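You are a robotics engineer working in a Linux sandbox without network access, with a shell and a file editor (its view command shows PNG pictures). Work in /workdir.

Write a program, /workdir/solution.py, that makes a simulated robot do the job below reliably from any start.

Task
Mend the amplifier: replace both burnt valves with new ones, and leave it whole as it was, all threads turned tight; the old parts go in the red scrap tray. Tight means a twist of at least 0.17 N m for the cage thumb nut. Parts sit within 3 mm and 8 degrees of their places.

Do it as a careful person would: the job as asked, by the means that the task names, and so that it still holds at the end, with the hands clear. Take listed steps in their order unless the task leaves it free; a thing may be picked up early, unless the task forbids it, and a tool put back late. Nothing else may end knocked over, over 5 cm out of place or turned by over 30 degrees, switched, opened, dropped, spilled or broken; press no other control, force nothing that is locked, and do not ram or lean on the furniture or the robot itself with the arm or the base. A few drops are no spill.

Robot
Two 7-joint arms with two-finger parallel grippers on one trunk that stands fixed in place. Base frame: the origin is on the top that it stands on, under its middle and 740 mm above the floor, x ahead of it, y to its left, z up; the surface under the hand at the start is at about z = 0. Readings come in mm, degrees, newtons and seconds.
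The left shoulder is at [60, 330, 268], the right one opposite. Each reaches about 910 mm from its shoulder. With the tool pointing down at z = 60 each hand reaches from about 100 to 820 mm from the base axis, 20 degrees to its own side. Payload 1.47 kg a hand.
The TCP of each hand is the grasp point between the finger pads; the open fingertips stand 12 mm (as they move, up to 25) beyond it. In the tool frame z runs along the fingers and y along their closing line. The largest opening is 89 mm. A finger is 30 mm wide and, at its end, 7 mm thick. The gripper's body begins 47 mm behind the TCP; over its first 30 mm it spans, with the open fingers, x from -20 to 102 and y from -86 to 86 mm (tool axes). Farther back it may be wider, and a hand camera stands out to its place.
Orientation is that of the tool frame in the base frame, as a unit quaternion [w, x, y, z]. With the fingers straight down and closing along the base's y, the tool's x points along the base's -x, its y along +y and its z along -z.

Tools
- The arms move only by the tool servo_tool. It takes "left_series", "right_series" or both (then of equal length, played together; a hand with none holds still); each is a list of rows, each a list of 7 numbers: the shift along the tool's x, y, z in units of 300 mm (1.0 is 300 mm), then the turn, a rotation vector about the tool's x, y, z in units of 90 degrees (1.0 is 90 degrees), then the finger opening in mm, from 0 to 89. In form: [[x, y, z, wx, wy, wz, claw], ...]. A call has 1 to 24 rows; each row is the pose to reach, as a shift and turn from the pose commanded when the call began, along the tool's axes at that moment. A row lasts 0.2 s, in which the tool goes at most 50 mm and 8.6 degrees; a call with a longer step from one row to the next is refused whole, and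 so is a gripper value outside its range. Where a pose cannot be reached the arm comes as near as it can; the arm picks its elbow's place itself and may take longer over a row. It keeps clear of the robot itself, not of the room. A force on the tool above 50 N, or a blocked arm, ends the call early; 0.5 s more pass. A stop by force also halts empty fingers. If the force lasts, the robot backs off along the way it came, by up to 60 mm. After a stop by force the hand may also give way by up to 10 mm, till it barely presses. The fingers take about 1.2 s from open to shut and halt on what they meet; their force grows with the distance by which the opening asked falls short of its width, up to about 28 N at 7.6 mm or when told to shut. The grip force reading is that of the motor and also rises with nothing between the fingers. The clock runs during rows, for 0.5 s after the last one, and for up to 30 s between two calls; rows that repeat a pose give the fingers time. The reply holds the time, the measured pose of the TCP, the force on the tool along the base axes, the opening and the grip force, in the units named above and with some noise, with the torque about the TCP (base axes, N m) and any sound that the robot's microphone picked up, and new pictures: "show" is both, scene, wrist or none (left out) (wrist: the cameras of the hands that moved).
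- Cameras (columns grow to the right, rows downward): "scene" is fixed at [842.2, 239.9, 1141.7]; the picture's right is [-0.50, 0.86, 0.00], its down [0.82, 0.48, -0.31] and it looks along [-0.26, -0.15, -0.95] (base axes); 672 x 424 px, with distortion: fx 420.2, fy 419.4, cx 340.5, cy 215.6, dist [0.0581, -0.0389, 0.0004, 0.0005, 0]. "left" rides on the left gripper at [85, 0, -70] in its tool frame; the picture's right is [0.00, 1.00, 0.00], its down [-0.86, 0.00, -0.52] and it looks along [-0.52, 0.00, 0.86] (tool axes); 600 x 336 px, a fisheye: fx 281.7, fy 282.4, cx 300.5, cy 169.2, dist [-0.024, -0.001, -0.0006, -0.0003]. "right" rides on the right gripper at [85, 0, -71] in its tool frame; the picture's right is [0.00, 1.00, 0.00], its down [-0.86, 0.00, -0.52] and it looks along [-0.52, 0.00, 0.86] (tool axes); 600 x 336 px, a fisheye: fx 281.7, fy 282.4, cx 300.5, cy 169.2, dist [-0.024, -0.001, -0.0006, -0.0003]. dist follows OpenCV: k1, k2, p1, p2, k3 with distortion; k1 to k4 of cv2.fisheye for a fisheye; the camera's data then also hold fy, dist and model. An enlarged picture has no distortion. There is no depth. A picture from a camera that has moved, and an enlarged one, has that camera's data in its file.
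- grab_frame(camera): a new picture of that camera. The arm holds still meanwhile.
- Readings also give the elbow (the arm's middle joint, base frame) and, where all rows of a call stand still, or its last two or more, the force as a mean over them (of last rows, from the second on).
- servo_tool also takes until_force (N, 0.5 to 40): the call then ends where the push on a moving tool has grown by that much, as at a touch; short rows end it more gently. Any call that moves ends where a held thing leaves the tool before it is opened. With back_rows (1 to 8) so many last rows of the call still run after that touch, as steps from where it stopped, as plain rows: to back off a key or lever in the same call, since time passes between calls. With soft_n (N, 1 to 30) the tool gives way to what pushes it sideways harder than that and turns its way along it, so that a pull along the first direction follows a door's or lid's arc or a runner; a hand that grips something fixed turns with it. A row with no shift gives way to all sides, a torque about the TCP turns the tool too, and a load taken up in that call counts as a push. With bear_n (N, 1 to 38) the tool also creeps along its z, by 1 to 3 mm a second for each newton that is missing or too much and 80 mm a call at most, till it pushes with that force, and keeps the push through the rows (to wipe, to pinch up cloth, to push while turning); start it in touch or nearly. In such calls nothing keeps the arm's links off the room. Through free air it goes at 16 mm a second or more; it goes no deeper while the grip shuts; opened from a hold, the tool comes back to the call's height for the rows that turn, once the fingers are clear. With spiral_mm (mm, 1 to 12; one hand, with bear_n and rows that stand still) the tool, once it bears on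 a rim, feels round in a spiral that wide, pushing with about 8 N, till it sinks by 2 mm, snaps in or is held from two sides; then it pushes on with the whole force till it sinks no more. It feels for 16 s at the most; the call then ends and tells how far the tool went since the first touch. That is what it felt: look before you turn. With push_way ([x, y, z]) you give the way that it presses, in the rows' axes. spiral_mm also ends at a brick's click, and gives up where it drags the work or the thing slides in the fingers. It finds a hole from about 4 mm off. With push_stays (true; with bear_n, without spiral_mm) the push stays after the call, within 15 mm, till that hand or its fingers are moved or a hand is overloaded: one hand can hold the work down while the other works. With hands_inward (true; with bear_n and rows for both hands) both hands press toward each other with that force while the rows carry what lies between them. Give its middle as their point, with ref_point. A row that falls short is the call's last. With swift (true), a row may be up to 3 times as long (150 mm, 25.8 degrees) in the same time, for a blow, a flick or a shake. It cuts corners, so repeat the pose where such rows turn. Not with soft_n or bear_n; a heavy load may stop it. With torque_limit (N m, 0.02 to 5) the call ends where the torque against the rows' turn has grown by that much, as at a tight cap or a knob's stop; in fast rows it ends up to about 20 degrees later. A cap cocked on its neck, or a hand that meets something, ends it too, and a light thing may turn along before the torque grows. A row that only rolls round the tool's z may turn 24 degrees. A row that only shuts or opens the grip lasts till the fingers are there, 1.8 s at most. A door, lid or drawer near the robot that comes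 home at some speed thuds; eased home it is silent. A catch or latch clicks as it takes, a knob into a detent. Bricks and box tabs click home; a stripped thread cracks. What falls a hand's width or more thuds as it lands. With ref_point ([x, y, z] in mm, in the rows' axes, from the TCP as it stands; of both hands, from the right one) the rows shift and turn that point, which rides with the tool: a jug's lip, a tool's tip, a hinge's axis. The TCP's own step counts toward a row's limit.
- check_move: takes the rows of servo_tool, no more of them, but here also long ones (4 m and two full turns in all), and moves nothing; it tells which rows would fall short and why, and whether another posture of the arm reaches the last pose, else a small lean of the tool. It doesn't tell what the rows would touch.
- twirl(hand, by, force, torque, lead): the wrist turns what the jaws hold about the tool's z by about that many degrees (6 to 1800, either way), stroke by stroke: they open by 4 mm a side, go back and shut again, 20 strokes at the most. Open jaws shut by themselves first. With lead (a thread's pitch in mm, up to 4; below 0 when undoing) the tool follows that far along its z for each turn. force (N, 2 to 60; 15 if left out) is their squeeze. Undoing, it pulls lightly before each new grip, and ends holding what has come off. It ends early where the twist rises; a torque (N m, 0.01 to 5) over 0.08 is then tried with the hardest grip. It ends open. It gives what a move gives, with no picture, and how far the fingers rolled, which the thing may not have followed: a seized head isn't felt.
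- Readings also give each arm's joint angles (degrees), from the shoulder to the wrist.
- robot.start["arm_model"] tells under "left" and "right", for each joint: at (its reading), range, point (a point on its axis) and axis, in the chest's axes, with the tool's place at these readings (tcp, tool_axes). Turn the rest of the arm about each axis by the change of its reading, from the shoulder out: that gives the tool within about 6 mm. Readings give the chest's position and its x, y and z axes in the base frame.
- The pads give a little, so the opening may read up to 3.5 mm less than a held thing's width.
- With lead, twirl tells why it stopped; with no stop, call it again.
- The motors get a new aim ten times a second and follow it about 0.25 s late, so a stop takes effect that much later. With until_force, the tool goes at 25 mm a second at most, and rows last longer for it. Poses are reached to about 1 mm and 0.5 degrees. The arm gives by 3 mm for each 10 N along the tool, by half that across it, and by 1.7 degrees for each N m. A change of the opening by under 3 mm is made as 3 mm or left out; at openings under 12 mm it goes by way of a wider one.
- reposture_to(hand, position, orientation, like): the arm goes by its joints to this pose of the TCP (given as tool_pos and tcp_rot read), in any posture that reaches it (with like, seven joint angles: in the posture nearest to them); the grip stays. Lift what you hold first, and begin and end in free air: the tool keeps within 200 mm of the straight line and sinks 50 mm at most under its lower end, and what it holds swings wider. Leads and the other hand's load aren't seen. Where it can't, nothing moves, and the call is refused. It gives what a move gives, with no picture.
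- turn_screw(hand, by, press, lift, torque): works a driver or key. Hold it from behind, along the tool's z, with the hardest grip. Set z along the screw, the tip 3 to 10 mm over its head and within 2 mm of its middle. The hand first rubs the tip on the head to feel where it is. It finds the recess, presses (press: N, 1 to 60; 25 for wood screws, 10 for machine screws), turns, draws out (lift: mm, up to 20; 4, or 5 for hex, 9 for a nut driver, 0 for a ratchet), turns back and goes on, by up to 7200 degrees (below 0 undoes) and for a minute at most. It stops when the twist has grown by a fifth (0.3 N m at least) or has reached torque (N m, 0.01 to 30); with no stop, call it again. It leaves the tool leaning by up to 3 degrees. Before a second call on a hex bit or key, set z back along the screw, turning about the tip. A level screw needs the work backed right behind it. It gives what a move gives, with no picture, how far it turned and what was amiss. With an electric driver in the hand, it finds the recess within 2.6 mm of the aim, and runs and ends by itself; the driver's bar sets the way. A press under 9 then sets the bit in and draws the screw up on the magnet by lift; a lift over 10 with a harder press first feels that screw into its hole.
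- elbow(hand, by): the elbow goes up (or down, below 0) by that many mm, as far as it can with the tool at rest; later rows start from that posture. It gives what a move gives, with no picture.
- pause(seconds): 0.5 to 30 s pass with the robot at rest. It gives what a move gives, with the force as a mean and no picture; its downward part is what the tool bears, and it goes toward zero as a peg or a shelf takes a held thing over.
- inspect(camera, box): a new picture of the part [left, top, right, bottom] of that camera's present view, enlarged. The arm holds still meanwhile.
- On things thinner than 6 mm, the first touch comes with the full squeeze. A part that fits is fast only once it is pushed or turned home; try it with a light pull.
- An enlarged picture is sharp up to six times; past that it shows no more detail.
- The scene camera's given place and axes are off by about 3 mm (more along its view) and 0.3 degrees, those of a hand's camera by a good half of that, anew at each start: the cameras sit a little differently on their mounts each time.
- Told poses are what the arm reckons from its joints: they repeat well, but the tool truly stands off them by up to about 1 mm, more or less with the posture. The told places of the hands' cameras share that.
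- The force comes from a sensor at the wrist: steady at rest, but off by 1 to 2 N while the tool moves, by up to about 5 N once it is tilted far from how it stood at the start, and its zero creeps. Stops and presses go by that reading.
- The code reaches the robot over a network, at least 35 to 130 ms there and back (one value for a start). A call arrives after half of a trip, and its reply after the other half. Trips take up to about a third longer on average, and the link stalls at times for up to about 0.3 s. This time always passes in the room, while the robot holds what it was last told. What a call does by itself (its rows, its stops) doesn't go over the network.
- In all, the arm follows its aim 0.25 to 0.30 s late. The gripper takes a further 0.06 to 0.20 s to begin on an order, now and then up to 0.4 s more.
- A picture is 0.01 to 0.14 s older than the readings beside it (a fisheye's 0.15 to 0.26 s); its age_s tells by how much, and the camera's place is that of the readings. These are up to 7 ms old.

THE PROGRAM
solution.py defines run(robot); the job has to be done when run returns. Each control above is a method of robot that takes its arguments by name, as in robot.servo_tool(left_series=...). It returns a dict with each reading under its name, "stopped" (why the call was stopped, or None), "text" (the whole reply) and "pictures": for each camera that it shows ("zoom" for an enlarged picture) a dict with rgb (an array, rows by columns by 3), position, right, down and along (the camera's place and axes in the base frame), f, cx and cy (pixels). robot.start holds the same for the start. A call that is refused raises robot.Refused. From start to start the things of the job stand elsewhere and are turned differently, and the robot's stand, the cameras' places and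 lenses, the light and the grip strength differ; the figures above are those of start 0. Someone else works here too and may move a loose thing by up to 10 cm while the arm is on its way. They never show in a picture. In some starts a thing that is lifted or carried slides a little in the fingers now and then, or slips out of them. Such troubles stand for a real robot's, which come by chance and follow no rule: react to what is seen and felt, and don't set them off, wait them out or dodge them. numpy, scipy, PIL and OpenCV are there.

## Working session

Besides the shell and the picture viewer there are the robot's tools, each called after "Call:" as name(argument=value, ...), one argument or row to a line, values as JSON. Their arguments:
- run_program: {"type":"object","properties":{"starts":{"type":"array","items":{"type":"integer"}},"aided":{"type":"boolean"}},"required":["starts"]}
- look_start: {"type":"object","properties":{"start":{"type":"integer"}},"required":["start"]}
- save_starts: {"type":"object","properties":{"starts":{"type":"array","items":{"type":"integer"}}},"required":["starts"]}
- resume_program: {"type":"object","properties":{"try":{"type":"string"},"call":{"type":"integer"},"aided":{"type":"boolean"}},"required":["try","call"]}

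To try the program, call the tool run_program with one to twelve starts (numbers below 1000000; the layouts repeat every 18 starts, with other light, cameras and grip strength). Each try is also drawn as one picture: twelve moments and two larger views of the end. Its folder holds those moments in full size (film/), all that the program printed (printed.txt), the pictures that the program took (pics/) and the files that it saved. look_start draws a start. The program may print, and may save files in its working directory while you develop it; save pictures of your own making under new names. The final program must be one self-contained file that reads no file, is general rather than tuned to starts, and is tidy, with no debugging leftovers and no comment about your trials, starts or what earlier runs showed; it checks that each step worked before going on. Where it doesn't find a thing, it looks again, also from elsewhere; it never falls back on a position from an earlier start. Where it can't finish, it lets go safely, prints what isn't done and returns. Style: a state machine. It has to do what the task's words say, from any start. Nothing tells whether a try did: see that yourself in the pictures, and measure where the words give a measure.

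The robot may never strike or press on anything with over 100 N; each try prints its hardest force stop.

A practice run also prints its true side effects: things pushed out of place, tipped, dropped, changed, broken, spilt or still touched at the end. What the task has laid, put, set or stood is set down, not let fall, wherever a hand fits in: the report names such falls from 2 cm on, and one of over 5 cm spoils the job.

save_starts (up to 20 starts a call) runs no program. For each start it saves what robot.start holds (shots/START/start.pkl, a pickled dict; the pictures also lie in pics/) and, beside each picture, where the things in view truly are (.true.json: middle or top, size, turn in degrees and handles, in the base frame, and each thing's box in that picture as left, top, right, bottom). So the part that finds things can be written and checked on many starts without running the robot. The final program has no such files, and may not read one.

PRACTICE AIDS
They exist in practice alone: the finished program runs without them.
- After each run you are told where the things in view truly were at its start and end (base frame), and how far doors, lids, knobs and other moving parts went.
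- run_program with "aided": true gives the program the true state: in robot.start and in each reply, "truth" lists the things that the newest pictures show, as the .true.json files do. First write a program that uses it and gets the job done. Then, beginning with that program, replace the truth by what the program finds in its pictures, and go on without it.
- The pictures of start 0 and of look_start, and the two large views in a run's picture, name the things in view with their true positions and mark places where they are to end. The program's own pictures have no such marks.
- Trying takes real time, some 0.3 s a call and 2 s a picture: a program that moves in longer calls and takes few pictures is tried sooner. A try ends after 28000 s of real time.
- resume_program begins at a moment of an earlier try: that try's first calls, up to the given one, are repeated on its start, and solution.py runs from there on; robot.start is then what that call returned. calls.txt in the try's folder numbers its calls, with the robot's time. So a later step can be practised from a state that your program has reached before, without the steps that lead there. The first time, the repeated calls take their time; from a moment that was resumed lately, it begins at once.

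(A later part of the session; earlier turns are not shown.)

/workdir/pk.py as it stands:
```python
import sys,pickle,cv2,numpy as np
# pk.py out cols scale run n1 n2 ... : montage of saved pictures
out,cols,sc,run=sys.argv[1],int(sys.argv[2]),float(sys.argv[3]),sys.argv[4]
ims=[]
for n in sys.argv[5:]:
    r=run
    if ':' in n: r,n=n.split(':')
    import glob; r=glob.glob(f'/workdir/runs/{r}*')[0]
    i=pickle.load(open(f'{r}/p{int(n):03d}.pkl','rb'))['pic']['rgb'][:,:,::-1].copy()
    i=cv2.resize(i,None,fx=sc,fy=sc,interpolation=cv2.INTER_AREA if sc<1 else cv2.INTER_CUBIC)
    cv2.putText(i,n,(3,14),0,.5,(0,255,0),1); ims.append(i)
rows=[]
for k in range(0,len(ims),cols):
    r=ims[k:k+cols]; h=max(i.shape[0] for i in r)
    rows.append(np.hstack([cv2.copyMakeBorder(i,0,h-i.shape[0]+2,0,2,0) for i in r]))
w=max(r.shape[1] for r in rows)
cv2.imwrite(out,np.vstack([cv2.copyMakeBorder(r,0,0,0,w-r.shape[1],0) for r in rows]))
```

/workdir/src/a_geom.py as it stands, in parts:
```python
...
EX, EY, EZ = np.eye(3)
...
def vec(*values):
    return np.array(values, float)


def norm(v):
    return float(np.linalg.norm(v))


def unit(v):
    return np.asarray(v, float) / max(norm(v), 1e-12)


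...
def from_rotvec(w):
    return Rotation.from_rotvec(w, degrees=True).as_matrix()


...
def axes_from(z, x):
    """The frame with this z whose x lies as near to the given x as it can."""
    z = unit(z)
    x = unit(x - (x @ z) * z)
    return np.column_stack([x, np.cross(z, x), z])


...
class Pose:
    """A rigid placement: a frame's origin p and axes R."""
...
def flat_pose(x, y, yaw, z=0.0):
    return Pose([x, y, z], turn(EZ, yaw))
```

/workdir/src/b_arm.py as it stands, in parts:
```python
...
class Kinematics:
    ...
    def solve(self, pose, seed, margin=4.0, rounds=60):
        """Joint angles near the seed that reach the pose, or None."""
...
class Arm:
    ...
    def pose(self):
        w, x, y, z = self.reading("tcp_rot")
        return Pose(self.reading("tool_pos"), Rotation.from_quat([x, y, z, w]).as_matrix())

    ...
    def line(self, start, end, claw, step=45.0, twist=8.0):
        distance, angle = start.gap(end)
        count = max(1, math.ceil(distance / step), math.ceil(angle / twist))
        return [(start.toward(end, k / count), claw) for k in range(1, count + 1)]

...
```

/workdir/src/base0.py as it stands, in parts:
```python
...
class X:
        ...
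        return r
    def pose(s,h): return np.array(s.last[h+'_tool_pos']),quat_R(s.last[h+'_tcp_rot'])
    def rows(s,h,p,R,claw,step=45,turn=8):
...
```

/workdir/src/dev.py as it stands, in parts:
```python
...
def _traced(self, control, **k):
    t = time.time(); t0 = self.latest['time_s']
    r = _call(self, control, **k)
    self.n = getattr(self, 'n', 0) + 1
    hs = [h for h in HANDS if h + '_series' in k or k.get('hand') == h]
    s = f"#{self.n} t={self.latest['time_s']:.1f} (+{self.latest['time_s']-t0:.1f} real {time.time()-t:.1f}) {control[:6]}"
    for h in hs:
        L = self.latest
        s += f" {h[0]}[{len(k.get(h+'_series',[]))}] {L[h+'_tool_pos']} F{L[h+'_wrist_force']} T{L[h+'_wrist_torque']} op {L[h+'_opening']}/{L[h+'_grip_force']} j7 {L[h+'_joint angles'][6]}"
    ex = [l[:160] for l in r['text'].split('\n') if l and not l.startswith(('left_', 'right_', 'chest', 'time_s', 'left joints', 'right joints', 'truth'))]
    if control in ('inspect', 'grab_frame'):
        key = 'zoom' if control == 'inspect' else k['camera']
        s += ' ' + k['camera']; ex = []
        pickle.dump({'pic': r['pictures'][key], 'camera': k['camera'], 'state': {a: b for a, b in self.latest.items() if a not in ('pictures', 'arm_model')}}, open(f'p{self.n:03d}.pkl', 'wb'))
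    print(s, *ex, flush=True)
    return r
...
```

Call:
resume_program(
  try="009_start17",
  call=95,
  aided=true,
)

```text
start 17: the program ran to its end; ended at 245 s after 71 calls; force stops 0; side effects: none; picture: runs/010_start17/film.png
truly, at the start (base frame, mm): amplifier chassis middle [658.0, 166.0, 77.0], turned 92.0 degrees; valve cage middle [651.0, 166.0, 96.0], turned 92.0 degrees; new valve middle [578.0, -137.0, 15.0], turned -7.0 degrees; new valve middle [690.0, -87.0, 15.0], turned -8.0 degrees; cage thumb nut middle [653.0, 98.0, 149.0], turned 92.0 degrees; cage thumb nut middle [649.0, 234.0, 149.0], turned 92.0 degrees; burnt valve middle [652.0, 140.0, 84.0], turned 92.0 degrees; burnt valve middle [650.0, 192.0, 84.0], turned 92.0 degrees; red scrap tray top [674.0, 464.0, 3.0], turned 98.0 degrees; amplifier leaflet middle [278.0, 229.0, 133.0], turned 96.0 degrees; green band t-shirt middle [461.0, -444.0, 46.0], its own corners (two of the hem, then the upper outer ends) [[363.0, -401.0, 2.0], [395.0, -420.0, 1.0], [365.0, -484.0, 30.0], [365.0, -469.0, 4.0]], the middle of its top edge [520.0, -465.0, 79.0], 13% lying open; orange jack plug middle [398.0, 546.0, 16.0], turned 1.0 degrees; orange jack plug middle [364.0, 546.0, 16.0], turned 0.0 degrees; blue jack plug middle [324.0, 546.0, 16.0], turned 178.0 degrees; blue jack plug middle [290.0, 546.0, 16.0], turned 1.0 degrees; pink jack plug middle [250.0, 546.0, 16.0], turned 178.0 degrees
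truly, at the end (base frame, mm): amplifier chassis middle [658.0, 166.0, 77.0], turned 92.0 degrees; valve cage middle [399.0, -50.0, 46.0], turned 90.0 degrees; new valve middle [578.0, -137.0, 15.0], turned -7.0 degrees; new valve middle [690.0, -87.0, 15.0], turned -8.0 degrees; cage thumb nut middle [662.0, 26.0, 106.0], turned 137.0 degrees; cage thumb nut middle [648.0, 305.0, 111.0], turned 114.0 degrees; burnt valve middle [656.0, 452.0, 19.0], turned 37.0 degrees; burnt valve middle [661.0, 493.0, 19.0], turned -133.0 degrees; red scrap tray top [674.0, 464.0, 3.0], turned 97.0 degrees; green band t-shirt middle [461.0, -444.0, 46.0], its own corners (two of the hem, then the upper outer ends) [[363.0, -401.0, 2.0], [395.0, -420.0, 1.0], [365.0, -484.0, 30.0], [365.0, -469.0, 4.0]], the middle of its top edge [520.0, -465.0, 79.0], 13% lying open; valve block middle [630.0, -130.0, 12.0], turned 90.0 degrees; red scrap tray middle [674.0, 464.0, 15.0], turned 97.0 degrees; amplifier leaflet middle [267.0, 232.0, 133.0], turned 93.0 degrees
2.0, 0)]
#141 t=223.6 (+1.4 real 4.0) servo_ l[3] [651.7, 140.3, 259.7] F[0.1, 0.1, 0.0] T[-0.01, 0.01, 0.0] op 28.8/28.1 j7 -78.2
#142 t=223.6 (+0.0 real 1.3) grab_f left
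#143 t=223.6 (+0.0 real 1.5) inspec left
#144 t=225.9 (+2.3 real 5.8) servo_ l[8] [674.1, 463.6, 259.9] F[-0.2, 0.1, -0.4] T[-0.02, -0.03, -0.01] op 28.8/27.6 j7 -69.0
#145 t=227.7 (+1.8 real 4.6) servo_ l[6] [662.1, 443.2, 122.2] F[1.2, -0.1, -0.3] T[0.01, 0.12, -0.08] op 28.8/27.7 j7 -127.6
#146 t=228.5 (+0.8 real 2.2) servo_ l[1] [661.5, 443.0, 82.2] F[0.5, 0.1, 0.2] T[0.03, 0.07, -0.03] op 28.8/28.4 j7 -132.3
#147 t=229.7 (+1.2 real 3.3) servo_ l[9] [661.4, 442.0, 75.1] F[0.3, -0.1, -0.2] T[0.0, 0.06, -0.01] op 28.8/27.7 j7 -132.9 stopped in row 3 (left hand): the force on the tool changed by as much as was asked; the commanded pose now lies on the row's line, as far along as the tool got
#148 t=229.7 (+0.0 real 2.7) grab_f left
#149 t=231.2 (+1.5 real 3.4) servo_ l[1] [661.4, 442.3, 75.1] F[0.6, 0.0, 0.1] T[-0.01, 0.07, -0.03] op 50.4/0.1 j7 -132.9
#150 t=232.2 (+1.0 real 2.0) servo_ l[2] [620.5, 483.0, 115.3] F[0.6, -0.2, 0.3] T[0.01, 0.07, -0.03] op 50.4/0.2 j7 -131.7
#151 t=233.7 (+1.5 real 2.8) servo_ l[4] [620.4, 483.0, 265.3] F[-0.1, 0.0, 0.5] T[0.01, 0.03, 0.02] op 50.4/0.0 j7 -112.8
#152 t=233.7 (+0.0 real 2.1) grab_f left
   truth burnt valve [([656.0, 452.0, 19.0], 37.0, 92), ([661.0, 493.0, 19.0], -133.0, 92)]
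== checkpoint empty call 152
#153 t=236.8 (+3.1 real 5.2) servo_ l[8] [650.7, 167.2, 260.8] F[0.6, 0.0, 0.0] T[-0.01, 0.08, -0.01] op 80.4/0.1 j7 11.9
#154 t=236.8 (+0.0 real 1.8) grab_f left
#155 t=236.8 (+0.0 real 1.2) inspec left
#156 t=239.5 (+2.7 real 4.9) servo_ l[3] [650.0, 191.4, 150.3] F[0.3, 0.0, 0.2] T[-0.03, 0.04, 0.01] op 29.7/0.1 j7 8.7
#157 t=239.5 (+0.0 real 1.1) grab_f left
#158 t=239.5 (+0.0 real 1.1) inspec left
#159 t=240.8 (+1.3 real 2.4) servo_ l[3] [650.3, 165.8, 259.5] F[0.0, 0.0, 0.2] T[-0.01, 0.0, -0.01] op 29.7/0.0 j7 12.5
#160 t=242.4 (+1.6 real 3.3) servo_ l[5] [651.0, 165.6, 260.1] F[0.7, 0.0, -0.2] T[-0.02, 0.11, 0.0] op 79.5/0.0 j7 97.7
#161 t=242.4 (+0.0 real 1.4) grab_f left
#162 t=242.4 (+0.0 real 1.1) inspec left
#163 t=243.8 (+1.4 real 2.6) servo_ l[3] [650.5, 192.3, 149.9] F[0.3, 0.0, 0.3] T[-0.03, 0.04, 0.0] op 59.6/0.0 j7 93.1
#164 t=243.8 (+0.0 real 1.2) grab_f left
#165 t=243.8 (+0.0 real 1.2) inspec left
#166 t=245.1 (+1.3 real 2.6) servo_ l[3] [650.1, 165.9, 259.7] F[0.1, 0.1, 0.0] T[-0.03, 0.05, 0.01] op 59.6/0.0 j7 98.2
```

```bash
cd /workdir; cut -c1-150 runs/010_start17/printed.txt | head -50 | grep -v "grab_f"; python3 pk.py v/a.png 3 0.75 010 $(grep inspec runs/010_start17/printed.txt | sed 's/#\([0-9]*\).*/\1/' | sed -n '1,4p;8p;10p')
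```

```text
#96 t=174.6 (+1.2 real 2.2) servo_ r[3] [430.2, -260.5, 329.9] F[0.1, 0.3, -0.4] T[-0.02, 0.01, 0.0] op 88.8/0.0 j7 -135.1
#97 t=177.7 (+3.1 real 5.2) servo_ l[8] [649.5, 190.2, 201.6] F[0.4, 0.3, 0.0] T[-0.06, 0.07, -0.01] op 45.6/0.0 j7 78.6
#99 t=177.7 (+0.0 real 1.0) inspec left
#100 t=179.6 (+1.9 real 3.1) servo_ l[2] [649.9, 191.9, 116.5] F[0.1, 0.0, 0.1] T[-0.02, 0.0, 0.0] op 45.6/0.0 j7 75.4
#101 t=180.4 (+0.8 real 1.4) servo_ l[1] [650.0, 191.8, 116.6] F[0.1, 0.1, 0.1] T[-0.02, 0.01, -0.01] op 45.6/0.1 j7 75.4
#102 t=181.8 (+1.4 real 4.0) servo_ l[1] [650.2, 191.8, 116.8] F[1.4, 0.2, 0.5] T[-0.02, 0.04, 0.0] op 28.8/28.5 j7 75.0
#103 t=182.9 (+1.1 real 3.7) servo_ l[2] [650.2, 191.8, 116.8] F[3.2, 0.2, -5.4] T[-0.01, -0.05, -0.01] op 28.8/27.9 j7 75.0
#104 t=183.9 (+1.0 real 3.4) servo_ l[2] [650.0, 191.8, 116.8] F[4.9, 0.2, -10.0] T[-0.02, -0.21, -0.01] op 28.8/28.1 j7 75.0
#105 t=184.9 (+1.0 real 3.3) servo_ l[2] [649.5, 191.8, 118.1] F[4.6, 0.0, -12.5] T[0.0, -0.22, -0.01] op 28.8/28.2 j7 75.1
#106 t=185.9 (+1.0 real 2.8) servo_ l[2] [649.6, 191.7, 124.3] F[-1.4, 0.3, -2.0] T[0.05, 0.01, -0.02] op 28.8/28.6 j7 75.3
#107 t=186.9 (+1.0 real 2.5) servo_ l[2] [650.5, 191.9, 131.2] F[0.4, 0.0, -0.1] T[-0.02, 0.06, 0.0] op 28.8/27.6 j7 75.6 heard: pop
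   truth burnt valve [([652.0, 140.0, 84.0], 92.0, 0), ([650.0, 192.0, 98.0], 92.0, 1)]
   truth amplifier chassis [([658.0, 166.0, 77.0], 92.0, 0)]
#109 t=188.4 (+1.5 real 4.1) servo_ l[3] [650.1, 191.9, 261.7] F[0.6, -0.3, -0.3] T[0.02, 0.08, -0.01] op 28.8/27.4 j7 80.8
#111 t=188.4 (+0.0 real 1.0) inspec left
#112 t=190.7 (+2.3 real 4.9) servo_ l[7] [539.5, -60.9, 301.2] F[0.5, 0.3, -0.2] T[-0.07, 0.09, -0.01] op 28.3/27.7 j7 64.6
#113 t=193.7 (+3.0 real 6.7) servo_ r[12] [479.9, -190.1, 229.6] F[0.1, 0.2, -0.1] T[0.0, -0.02, 0.01] op 88.8/0.2 j7 -60.4
#115 t=193.7 (+0.0 real 0.9) inspec right
#116 t=195.4 (+1.7 real 4.6) servo_ r[4] [470.0, -180.0, 129.7] F[0.2, -0.1, 0.0] T[0.02, -0.01, 0.06] op 88.8/0.0 j7 -96.7
#118 t=195.4 (+0.0 real 1.5) inspec right
#119 t=198.8 (+3.4 real 7.8) servo_ r[13] [429.5, -259.6, 329.9] F[0.0, 0.0, 0.0] T[0.0, 0.0, -0.01] op 88.8/0.1 j7 20.5
#120 t=202.0 (+3.2 real 9.3) servo_ l[13] [674.4, 463.9, 261.8] F[0.6, 0.1, -0.1] T[-0.03, 0.08, 0.01] op 28.3/27.9 j7 -73.5
#121 t=203.8 (+1.8 real 5.0) servo_ l[6] [650.6, 521.9, 122.5] F[0.4, 0.0, -0.2] T[-0.01, 0.07, -0.03] op 28.3/27.7 j7 -128.2
#122 t=204.8 (+1.0 real 2.6) servo_ l[1] [650.2, 522.0, 82.6] F[0.3, -0.2, 0.0] T[0.03, 0.07, 0.0] op 28.3/27.8 j7 -131.8
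#123 t=207.0 (+2.2 real 5.8) servo_ l[9] [650.8, 522.2, 52.4] F[0.8, -0.2, 0.6] T[0.0, 0.05, -0.02] op 28.3/28.5 j7 -134.3 stopped in row 8 (left hand
#125 t=208.5 (+1.5 real 3.5) servo_ l[1] [650.0, 521.9, 52.6] F[0.3, -0.6, 0.5] T[-0.02, 0.03, -0.05] op 50.1/0.1 j7 -134.4
#126 t=209.5 (+1.0 real 2.0) servo_ l[2] [609.3, 562.1, 92.4] F[0.6, -0.2, 0.2] T[0.01, 0.07, -0.02] op 50.1/0.0 j7 -134.1
#127 t=210.9 (+1.4 real 2.6) servo_ l[4] [609.6, 562.1, 242.9] F[0.9, -0.3, 0.4] T[0.01, 0.09, -0.05] op 50.1/0.2 j7 -118.7
   truth burnt valve [([652.0, 140.0, 84.0], 92.0, 0), ([660.0, 496.0, 19.0], -133.0, 92)]
#129 t=213.7 (+2.8 real 5.9) servo_ l[10] [651.3, 139.0, 199.4] F[0.4, -0.1, 0.0] T[0.0, 0.05, -0.01] op 45.9/0.1 j7 -79.3
#131 t=213.7 (+0.0 real 1.1) inspec left
#132 t=214.9 (+1.2 real 1.7) servo_ l[2] [652.0, 139.4, 115.6] F[0.6, -0.3, 0.4] T[0.03, 0.08, 0.0] op 46.5/0.0 j7 -81.6
#133 t=215.7 (+0.8 real 1.4) servo_ l[1] [651.8, 139.8, 116.4] F[0.3, 0.1, 0.4] T[-0.02, 0.05, 0.0] op 46.5/0.0 j7 -81.5
#134 t=217.1 (+1.4 real 3.9) servo_ l[1] [651.9, 139.8, 116.5] F[0.7, 0.0, 0.7] T[-0.03, 0.04, 0.01] op 28.8/27.7 j7 -81.5
#135 t=218.1 (+1.0 real 3.7) servo_ l[2] [651.7, 139.8, 116.5] F[3.0, -0.5, -4.7] T[-0.06, -0.08, 0.01] op 28.8/28.3 j7 -81.5
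#136 t=219.1 (+1.0 real 3.7) servo_ l[2] [651.5, 139.8, 116.5] F[5.2, -1.2, -9.3] T[-0.09, -0.27, 0.0] op 28.8/28.2 j7 -81.5
#137 t=220.1 (+1.0 real 4.0) servo_ l[2] [651.2, 140.1, 117.1] F[5.4, -1.5, -11.8] T[-0.14, -0.27, 0.0] op 28.8/27.7 j7 -81.5
#138 t=221.2 (+1.1 real 4.0) servo_ l[2] [651.4, 140.1, 119.1] F[5.8, -1.7, -13.1] T[-0.13, -0.26, 0.0] op 28.8/28.1 j7 -81.4
#139 t=222.2 (+1.0 real 4.4) servo_ l[2] [652.4, 140.2, 131.3] F[0.5, 0.0, -0.2] T[-0.01, 0.06, 0.0] op 28.8/28.0 j7 -81.1 heard: pop
   truth burnt valve [([652.0, 140.0, 99.0], 92.0, 0), ([660.0, 496.0, 19.0], -133.0, 92)]
   truth amplifier chassis [([658.0, 166.0, 77.0], 92.0, 0)]
```

View /workdir/v/a.png

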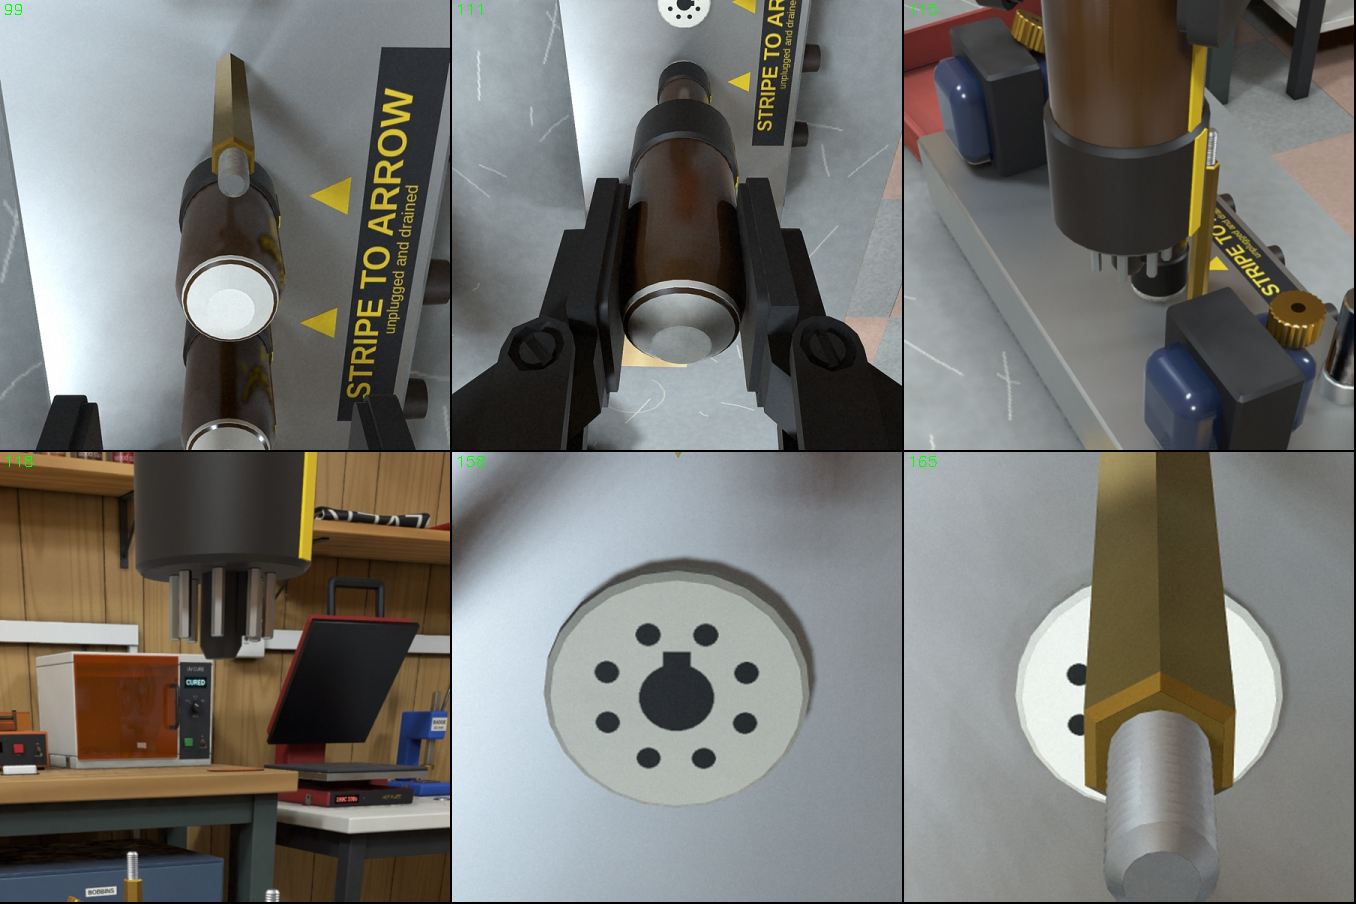

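```bash
cd /workdir
cat > src/c_view.py <<'E'
# ---------------------------------------------------------------- pictures

def ramp(value, low, high):
    return np.clip((value - low) / (high - low), 0, 1)


def sample(image, uv):
    """Bilinear samples of an image at pixel places of any shape."""
    flat = uv.reshape(-1, 2).astype(np.float32)
    count = len(flat)
    padded = np.zeros((math.ceil(max(count, 1) / 1024) * 1024, 2), np.float32)
    padded[:count] = flat
    values = cv2.remap(image, padded.reshape(-1, 1024, 2), None, cv2.INTER_LINEAR, borderMode=cv2.BORDER_REPLICATE)
    return values.reshape(-1, *image.shape[2:])[:count].reshape(uv.shape[:-1] + image.shape[2:])


class View:
    """A picture with its camera."""

    def __init__(self, picture, tool=None):
        self.rgb = np.asarray(picture["rgb"])
        self.size = vec(self.rgb.shape[1], self.rgb.shape[0])
        u, _, vt = np.linalg.svd(np.column_stack([picture[k] for k in ("right", "down", "along")]))
        self.pose = Pose(picture["position"], u @ vt)
        self.f = vec(picture["f"], picture.get("fy", picture["f"]))
        self.centre = vec(picture["cx"], picture["cy"])
        self.model, self.dist = picture.get("model"), picture.get("dist")
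        self.tool = tool

    def project(self, points):
        c = (np.asarray(points, float) - self.pose.p) @ self.pose.R
        if self.model == "fisheye":
            r = np.maximum(np.hypot(c[..., 0], c[..., 1]), 1e-9)
            a = np.minimum(np.arctan2(r, c[..., 2]), 1.8)
            xy = c[..., :2] * (a * np.polyval([*self.dist[::-1], 1], a * a) / r)[..., None]
        else:
            xy = c[..., :2] / np.maximum(c[..., 2:], 1e-3)
            if self.model == "radial":
                k1, k2, p1, p2, k3 = self.dist
                x, y = xy[..., 0], xy[..., 1]
                r2 = np.minimum(x * x + y * y, 1.6)
                gain = 1 + k1 * r2 + k2 * r2 ** 2 + k3 * r2 ** 3
                xy = np.stack([x * gain + 2 * p1 * x * y + p2 * (r2 + 2 * x * x),
                               y * gain + p1 * (r2 + 2 * y * y) + 2 * p2 * x * y], -1)
        return xy * self.f + self.centre

    def within(self, uv, border=1.0):
        inside = np.all((uv >= border) & (uv <= self.size - 1 - border), axis=-1)
        if self.model == "fisheye":
            inside &= np.linalg.norm((uv - self.centre) / self.f, axis=-1) < 1.03
        return inside

    def scale(self, point):
        """Pixels to the millimetre at that point."""
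        offset = point - self.pose.p
        return self.f[0] / (norm(offset) if self.model == "fisheye" else max(offset @ self.pose.R[:, 2], 1.0))

    def lift(self, uv, height):
        """Where pixels of an enlarged picture lie on a level plane."""
        xy = (np.asarray(uv, float) - self.centre) / self.f
        rays = np.concatenate([xy, np.ones_like(xy[..., :1])], -1) @ self.pose.R.T
        return self.pose.p + rays * ((height - self.pose.p[2]) / rays[..., 2:])


E
cat > lab.py <<'E'
import glob,pickle,sys,json
def use(*names):
    g=globals()
    for n in names: exec(compile(open(f'/workdir/src/{n}.py').read(),n,'exec'),g)
use('a_geom','b_arm','c_view')
def rec(run,n): return pickle.load(open(glob.glob(f'/workdir/runs/{run}*')[0]+f'/p{n:03d}.pkl','rb'))
def toolof(st,h):
    w,x,y,z=st[h+'_tcp_rot']; return Pose(st[h+'_tool_pos'],Rotation.from_quat([x,y,z,w]).as_matrix())
def view(run,n):
    d=rec(run,n); return View(d['pic'],toolof(d['state'],d['camera']) if d['camera']!='scene' else None)
def ortho(v,A,z,xr,yr,res=0.25):
    xs=np.arange(xr[0],xr[1],res); ys=np.arange(yr[1],yr[0],-res)
    X,Y=np.meshgrid(xs,ys); P=A(np.stack([X,Y,np.full_like(X,z)],-1))
    im=sample(v.rgb,v.project(P))[:,:,::-1].copy()
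    for x in range(int(math.ceil(xr[0]/10))*10,int(xr[1]),10):
        u=int((x-xr[0])/res); cv2.line(im,(u,0),(u,6),(0,255,0),1)
        if x%20==0: cv2.putText(im,str(x),(u-10,18),0,.35,(0,255,0),1)
    for y in range(int(math.ceil(yr[0]/10))*10,int(yr[1]),10):
        u=int((yr[1]-y)/res); cv2.line(im,(0,u),(6,u),(0,255,0),1)
        if y%20==0: cv2.putText(im,str(y),(8,u+4),0,.35,(0,255,0),1)
    return im
def grid(out,ims,cols):
    rows=[]
    for k in range(0,len(ims),cols):
        r=ims[k:k+cols]; h=max(i.shape[0] for i in r)
        rows.append(np.hstack([cv2.copyMakeBorder(i,0,h-i.shape[0]+2,0,2,0) for i in r]))
    w=max(r.shape[1] for r in rows)
    cv2.imwrite(out,np.vstack([cv2.copyMakeBorder(r,0,0,0,w-r.shape[1],0) for r in rows]))
E
cat > m1.py <<'E'
from lab import *
A=flat_pose(651,166,91.8)
v=view('009',4); v2=view('010',155)
ims=[ortho(v,A,50,(-200,200),(-110,90),0.32),ortho(v,A,110,(-200,200),(-40,70),0.32)]
# valve side view: plane through the axis facing the camera
d=rec('010',118); T=toolof(d['state'],'left'); w=view('010',118)
B=Pose(T.p,axes_from(-(T.p-w.pose.p)*[1,1,0],np.cross(-EZ,w.pose.p-T.p)*-1))
print(B.R, T.p)
d=rec('010',115); w2=view('010',115)
B2=Pose(T.p,axes_from(-(T.p-w2.pose.p)*[1,1,0],np.cross(-EZ,w2.pose.p-T.p)*-1))
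r=pickle.load(open('runs/002_start12/r1z.pkl','rb')); w3=View(r['pic'])
C=flat_pose(590,-282,-99+180)
row=[ortho(w,B,0,(-25,25),(-90,-30),0.125),ortho(view('010',158),A,53,(5,47),(-21,21),0.1),ortho(w3,C,15.3,(-25,25),(-52,52),0.2)]
grid('v/b.png',row,3); ims.append(cv2.imread('v/b.png'))
grid('v/a.png',ims,1)
E
python3 m1.py
```

```text
[[ 0.87845935  0.         -0.4778171 ]
 [-0.4778171  -0.         -0.87845935]
 [-0.          1.         -0.        ]] [539.9 -60.1 300.8]
```

View /workdir/v/a.png

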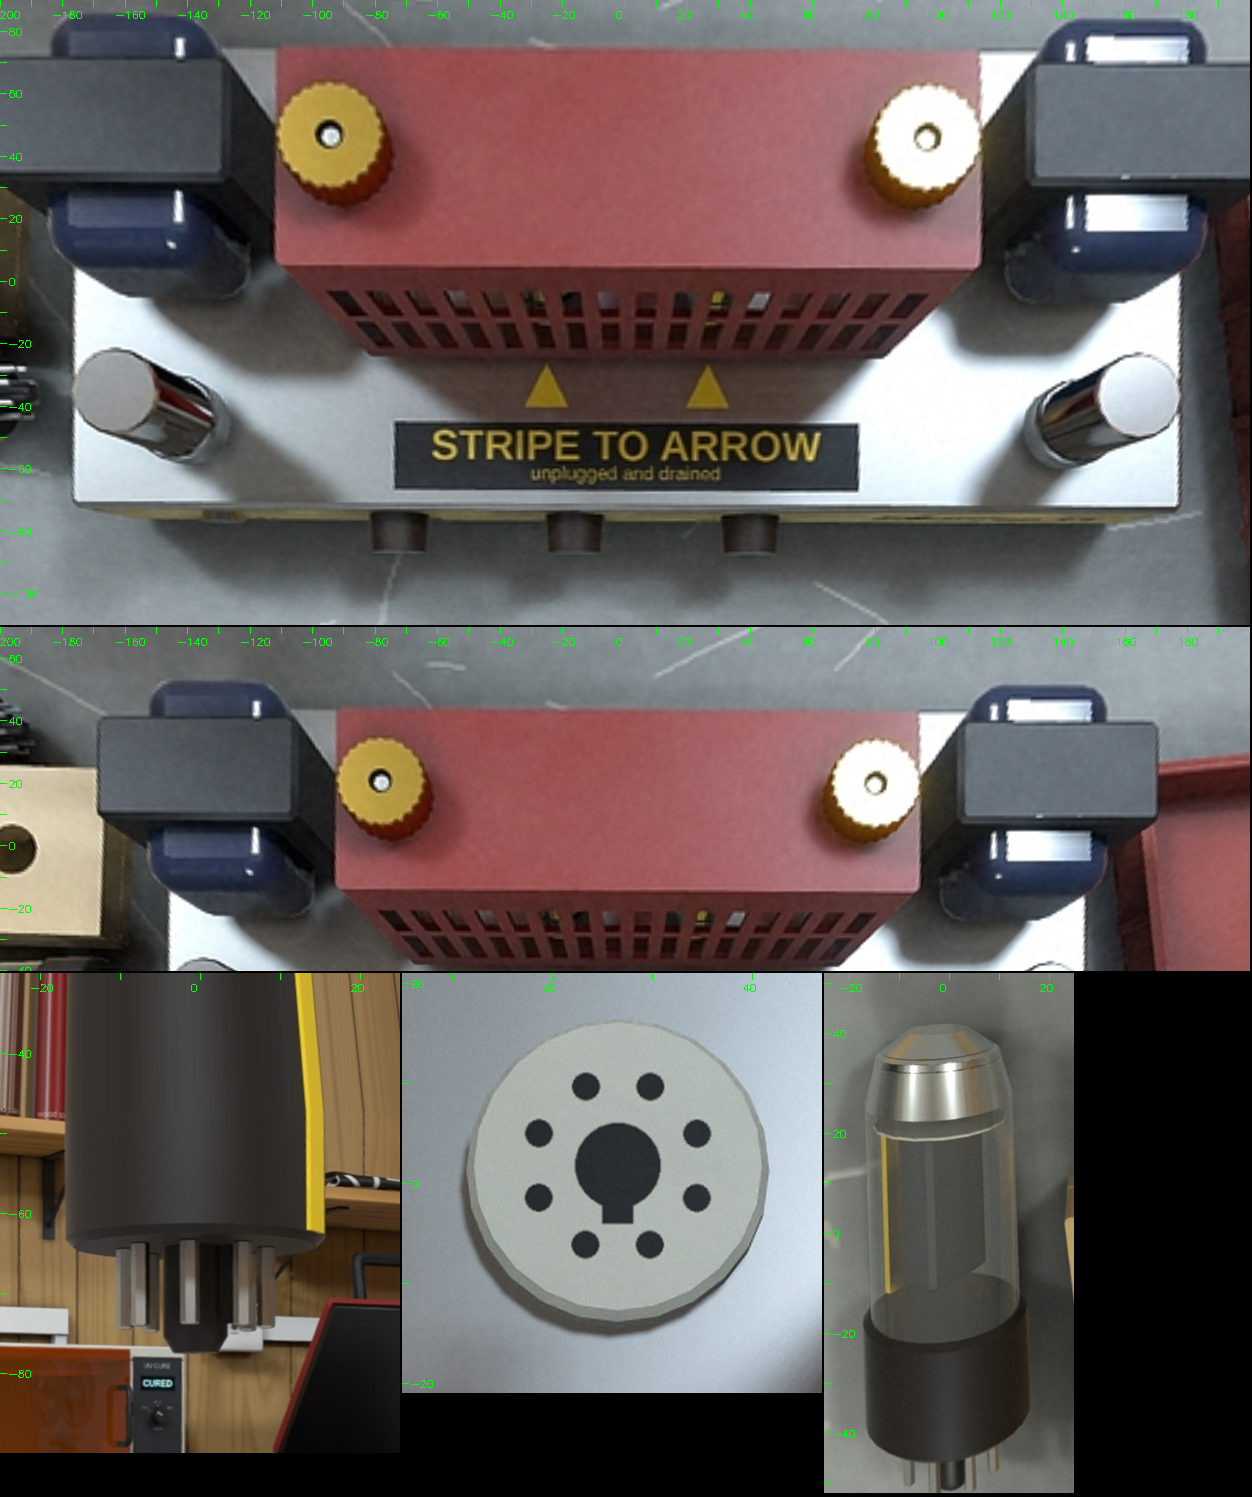

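```bash
cd /workdir
cat > src/d_fit.py <<'E'
# ---------------------------------------------------------------- fitting outlines to pictures
# An outline is a table with a row for each edge point: place (3), tangent (3), outward way (3) and shade,
# which is 1 where the inner side is the darker one, -1 where it is the lighter one and 0 where either may be.

def edge_rows(places, tangents, outward, shade):
    rows = np.empty((len(places), 10))
    rows[:, :3], rows[:, 3:6], rows[:, 6:9], rows[:, 9] = places, tangents, outward, shade
    return rows


def straight_edge(a, b, outward, shade=0, count=12):
    share = (np.arange(count)[:, None] + 0.5) / count
    a, b = np.asarray(a, float), np.asarray(b, float)
    return edge_rows(a + share * (b - a), unit(b - a), outward, shade)


def round_edge(centre, radius, shade=0, count=48):
    a = np.arange(count) * 2 * math.pi / count
    radial = np.column_stack([np.cos(a), np.sin(a), np.zeros(count)])
    return edge_rows(centre + radius * radial, np.cross(EZ, radial), radial, shade)


def oblong_edge(x0, x1, y0, y1, z, shade=0, spacing=6.0):
    corners = [vec(x0, y0, z), vec(x1, y0, z), vec(x1, y1, z), vec(x0, y1, z)]
    return np.vstack([straight_edge(a, b, np.cross(unit(b - a), EZ), shade, max(4, int(norm(b - a) / spacing)))
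                      for a, b in zip(corners, corners[1:] + corners[:1])])


def lathe_edges(profile, eye, shade=0, spacing=1.5):
    """The silhouette of a convex turned body, given by (height, radius) pairs, seen from the eye."""
    side, reach = math.atan2(eye[1], eye[0]), math.hypot(eye[0], eye[1])
    rows, limits = [], [0.0 if eye[2] > profile[0][0] else math.pi]
    for (z0, r0), (z1, r1) in zip(profile, profile[1:]):
        cosine = (r0 + (r1 - r0) * (eye[2] - z0) / (z1 - z0)) / max(reach, 1e-6)
        limits.append(math.acos(np.clip(cosine, -1, 1)))
        if abs(cosine) < 1:
            for a in (side + limits[-1], side - limits[-1]):
                radial = vec(math.cos(a), math.sin(a), 0)
                rows.append(straight_edge(radial * r0 + EZ * z0, radial * r1 + EZ * z1,
                                          unit(radial * (z1 - z0) - EZ * (r1 - r0)), shade,
                                          max(1, int(math.hypot(z1 - z0, r1 - r0) / spacing))))
    limits.append(0.0 if eye[2] < profile[-1][0] else math.pi)
    for (z, r), below, above in zip(profile, limits, limits[1:]):
        rim = round_edge(EZ * z, r, shade, max(8, int(2 * math.pi * r / spacing)))
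        off = np.arccos(np.clip(rim[:, 6:8] @ vec(math.cos(side), math.sin(side)), -1, 1))
        rim[:, 6:9] = rim[:, :3] - EZ * (profile[0][0] + profile[-1][0]) / 2
        rows.append(rim[(off > min(below, above)) & (off < max(below, above))])
    return np.vstack(rows)


def hidden_by(boxes, eye, points):
    """Which points lie behind one of the boxes, each a (pose, low corner, high corner)."""
    hidden = np.zeros(points.shape[:-1], bool)
    for pose, low, high in boxes:
        inverse = pose.inverse()
        start = inverse(eye)
        way = inverse(points) - start
        way[np.abs(way) < 1e-9] = 1e-9
        a, b = (np.asarray(low) - start) / way, (np.asarray(high) - start) / way
        enter, leave = np.minimum(a, b).max(-1), np.maximum(a, b).min(-1)
        hidden |= (enter < leave) & (enter < 1) & (leave > 0)
    return hidden


class Fit:
    """A fitted pose; support is the share of the outline in view that lies on an edge."""

    def __init__(self, pose, support, seen, doubt):
        self.pose, self.support, self.seen, self.doubt = pose, support, seen, doubt


def edge_profiles(views, outline, pose, reach, screens):
    """Edge strength across each outline point, and how each moves with the pose."""
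    steps = np.linspace(-reach, reach, 61)
    strengths, slopes, total = [], [], 0
    for view in views:
        rows = outline(pose.inverse()(view.pose.p))
        total += len(rows)
        places, tangents, outward = pose(rows[:, :3]), rows[:, 3:6] @ pose.R.T, rows[:, 6:9] @ pose.R.T
        uv = view.project(places)
        keep = view.within(uv, 3) & ~hidden_by(screens + view.screens, view.pose.p, places)
        if not keep.any():
            continue
        rows, places, tangents, outward, uv = rows[keep], places[keep], tangents[keep], outward[keep], uv[keep]
        along = view.project(places + 0.1 * tangents) - uv
        along /= np.linalg.norm(along, axis=1, keepdims=True) + 1e-12
        across = along[:, ::-1] * [1, -1]
        across *= np.sign(np.sum(across * (view.project(places + 0.1 * outward) - uv), 1, keepdims=True))
        scale = view.scale(pose.p)
        blur = max(0.9, scale * reach / 30)
        image = view.softened(blur)
        spots = uv[:, None] + across[:, None] * (steps * scale)[:, None]
        slope = sum(sample(image, spots + (blur * across + k * along)[:, None])
                    - sample(image, spots + (k * along - blur * across)[:, None]) for k in (-2, 0, 2)) / 3
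        either = np.linalg.norm(slope, axis=-1) / math.sqrt(3)
        strength = np.where(rows[:, 9:] == 0, either, np.maximum(0, slope.mean(-1) * rows[:, 9:]))
        strengths.append(strength * view.within(spots))
        motions = [np.broadcast_to(axis, places.shape) for axis in pose.R.T]
        motions += [np.cross(axis, places - pose.p) * math.radians(1) for axis in pose.R.T]
        slopes.append(np.column_stack([np.sum((view.project(places + 0.1 * m) - uv) * across, 1) * 10 / scale
                                       for m in motions]))
    if not strengths:
        return steps, np.zeros((0, 61)), np.zeros((0, 6)), total
    return steps, np.vstack(strengths), np.vstack(slopes), total


def fit_outline(views, outline, pose, slack, screens=(), faint=0.05, fine=0.5):
    """Moves a pose until its outline lies on the pictures' edges.

    slack is how far off the pose may be: shifts along and turns about its own axes, 0 for what is known."""
    slack, screens = np.array(slack, float), list(screens)
    random, moved = np.random.default_rng(0), np.zeros(6)
    fine = max(fine, 1.5 / max(view.scale(pose.p) for view in views))
    reach = max(1.5 * slack[:3].max(), 2 * fine)
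    start = pose
    while True:
        steps, strength, J, total = edge_profiles(views, outline, pose, reach, screens)
        if len(J) < 12:
            return Fit(start, 0.0, 0.0, np.full(6, np.inf))
        worth = strength / (strength + faint)
        spread = slack * min(1.0, reach / (1.5 * slack[:3].max()))
        mean, root = np.zeros(6), np.diag(spread * 0.6)
        for _ in range(10):
            trials = mean + random.standard_normal((500, 6)) @ root.T
            trials[0] = mean
            cells = np.clip(np.rint((trials @ J.T) / reach * 30 + 30).astype(int), 0, 60)
            merit = worth[np.arange(len(J)), cells].mean(1)
            merit -= 0.01 * np.sum(((moved + trials) / np.maximum(slack, 1e-6)) ** 2, 1)
            best = trials[np.argsort(-merit)[:40]]
            root = np.linalg.cholesky(np.cov(best.T) * 1.2 + 0.1 * root @ root.T + 1e-14 * np.eye(6))
            mean = best.mean(0)
        moved += mean
        pose = pose * Pose(mean[:3], from_rotvec(mean[3:]))
        if reach <= 3 * fine:
            break
        reach = max(reach / 2.5, 3 * fine)
    free = slack > 0
    for _ in range(3):
        steps, strength, J, total = edge_profiles(views, outline, pose, 2 * fine, screens)
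        if len(J) < 12:
            return Fit(start, 0.0, 0.0, np.full(6, np.inf))
        peaks = np.argmax(strength * np.exp(-0.5 * (steps / (2 * fine)) ** 2), 1)
        peak, offset = strength[np.arange(len(J)), peaks], steps[peaks]
        prior, change = np.diag((0.3 * fine / slack[free]) ** 2), np.zeros(free.sum())
        for _ in range(8):
            error = offset - J[:, free] @ change
            weight = (peak / (peak + faint)) ** 2 / (1 + (error / (0.5 * fine)) ** 2) ** 2
            normal = J[:, free].T @ (weight[:, None] * J[:, free]) + prior
            change = np.linalg.solve(normal, J[:, free].T @ (weight * offset) - prior @ moved[free])
        step = np.zeros(6)
        step[free] = change
        moved += step
        pose = pose * Pose(step[:3], from_rotvec(step[3:]))
    doubt = np.zeros(6)
    doubt[free] = np.sqrt(np.diag(np.linalg.inv(normal))) * fine
    return Fit(pose, float(np.mean((peak > 0.6 * faint) & (np.abs(error) < fine))), len(J) / total, doubt)


E
python3 - <<'E'
s=open('/workdir/src/c_view.py').read()
s=s.replace("        self.tool = tool\n","        self.tool, self.screens, self.blurred = tool, [], {}\n")
s=s.replace("    def lift(self",'''    def softened(self, blur):
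        """The picture's logarithm, blurred, so that edges count by their contrast."""
        key = round(blur, 1)
        if key not in self.blurred:
            self.blurred[key] = cv2.GaussianBlur(np.log(self.rgb.astype(np.float32) + 20), (0, 0), key)
        return self.blurred[key]

    def lift(self''')
open('/workdir/src/c_view.py','w').write(s)
s=open('/workdir/lab.py').read()
s=s.replace("'c_view')","'c_view','d_fit')")
s+='''
def draw(v,outline,pose,im=None,col=(0,255,0),screens=()):
    im=v.rgb[:,:,::-1].copy() if im is None else im
    P=pose(outline(pose.inverse()(v.pose.p))[:,:3])
    P=P[~hidden_by(list(screens)+v.screens,v.pose.p,P)]
    for u in v.project(P):
        if np.all(np.abs(u)<5000): cv2.circle(im,(int(round(u[0]*16)),int(round(u[1]*16))),14,col,-1,cv2.LINE_AA,4)
    return im
'''
open('/workdir/lab.py','w').write(s)
E
cat > m2.py <<'E'
from lab import *
import time
ims=[]
for R1,R2 in ((12.1,3.3),):
  nut=lambda eye: np.vstack([round_edge(vec(0,0,0),R1,0,96),round_edge(vec(0,0,0),R2,0,32)])
  for ns,c in (((7,10,13),(649,234)),((43,46,49),(653,98))):
    for n in ns:
        v=view('009',n); t=time.time()
        f=fit_outline([v],nut,flat_pose(*c,0,154.5),[4,4,0,0,0,0])
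        g=fit_outline([v],nut,f.pose,[2,2,2,0,0,0])
        print(n,f.pose.p.round(2),round(f.support,2),g.pose.p.round(2),round(g.support,2),g.doubt.round(2),(v.tool.inverse()(g.pose.p)).round(2),round(time.time()-t,2))
        ims.append(cv2.resize(draw(v,nut,g.pose),None,fx=.7,fy=.7))
grid('v/a.png',ims,3)
E
python3 m2.py
```

```text
7 [647.95 235.49 154.5 ] 0.53 [642.25 235.52 146.23] 0.9 [0.71 0.1  1.07 0.   0.   0.  ] [-6.6  -1.8  68.36] 0.09
10 [650.95 232.69 154.5 ] 0.86 [651.97 230.81 151.35] 0.9 [0.4  0.69 1.18 0.   0.   0.  ] [-3.84  1.4  63.74] 0.07
13 [651.39 237.25 154.5 ] 0.87 [652.3  238.86 151.93] 0.89 [0.38 0.65 1.09 0.   0.   0.  ] [-5.67  0.15 62.69] 0.08
43 [651.7  98.5 154.5] 0.62 [646.87  98.5  147.52] 0.9 [0.75 0.1  1.11 0.   0.   0.  ] [-6.23 -0.52 67.68] 0.08
46 [654.13  96.59 154.5 ] 0.8 [655.05  94.88 151.61] 0.89 [0.38 0.64 1.11 0.   0.   0.  ] [-3.32  0.44 63.2 ] 0.07
49 [655.42 100.84 154.5 ] 0.91 [656.22 102.26 152.16] 0.91 [0.39 0.67 1.14 0.   0.   0.  ] [-5.71 -0.24 63.46] 0.08
```

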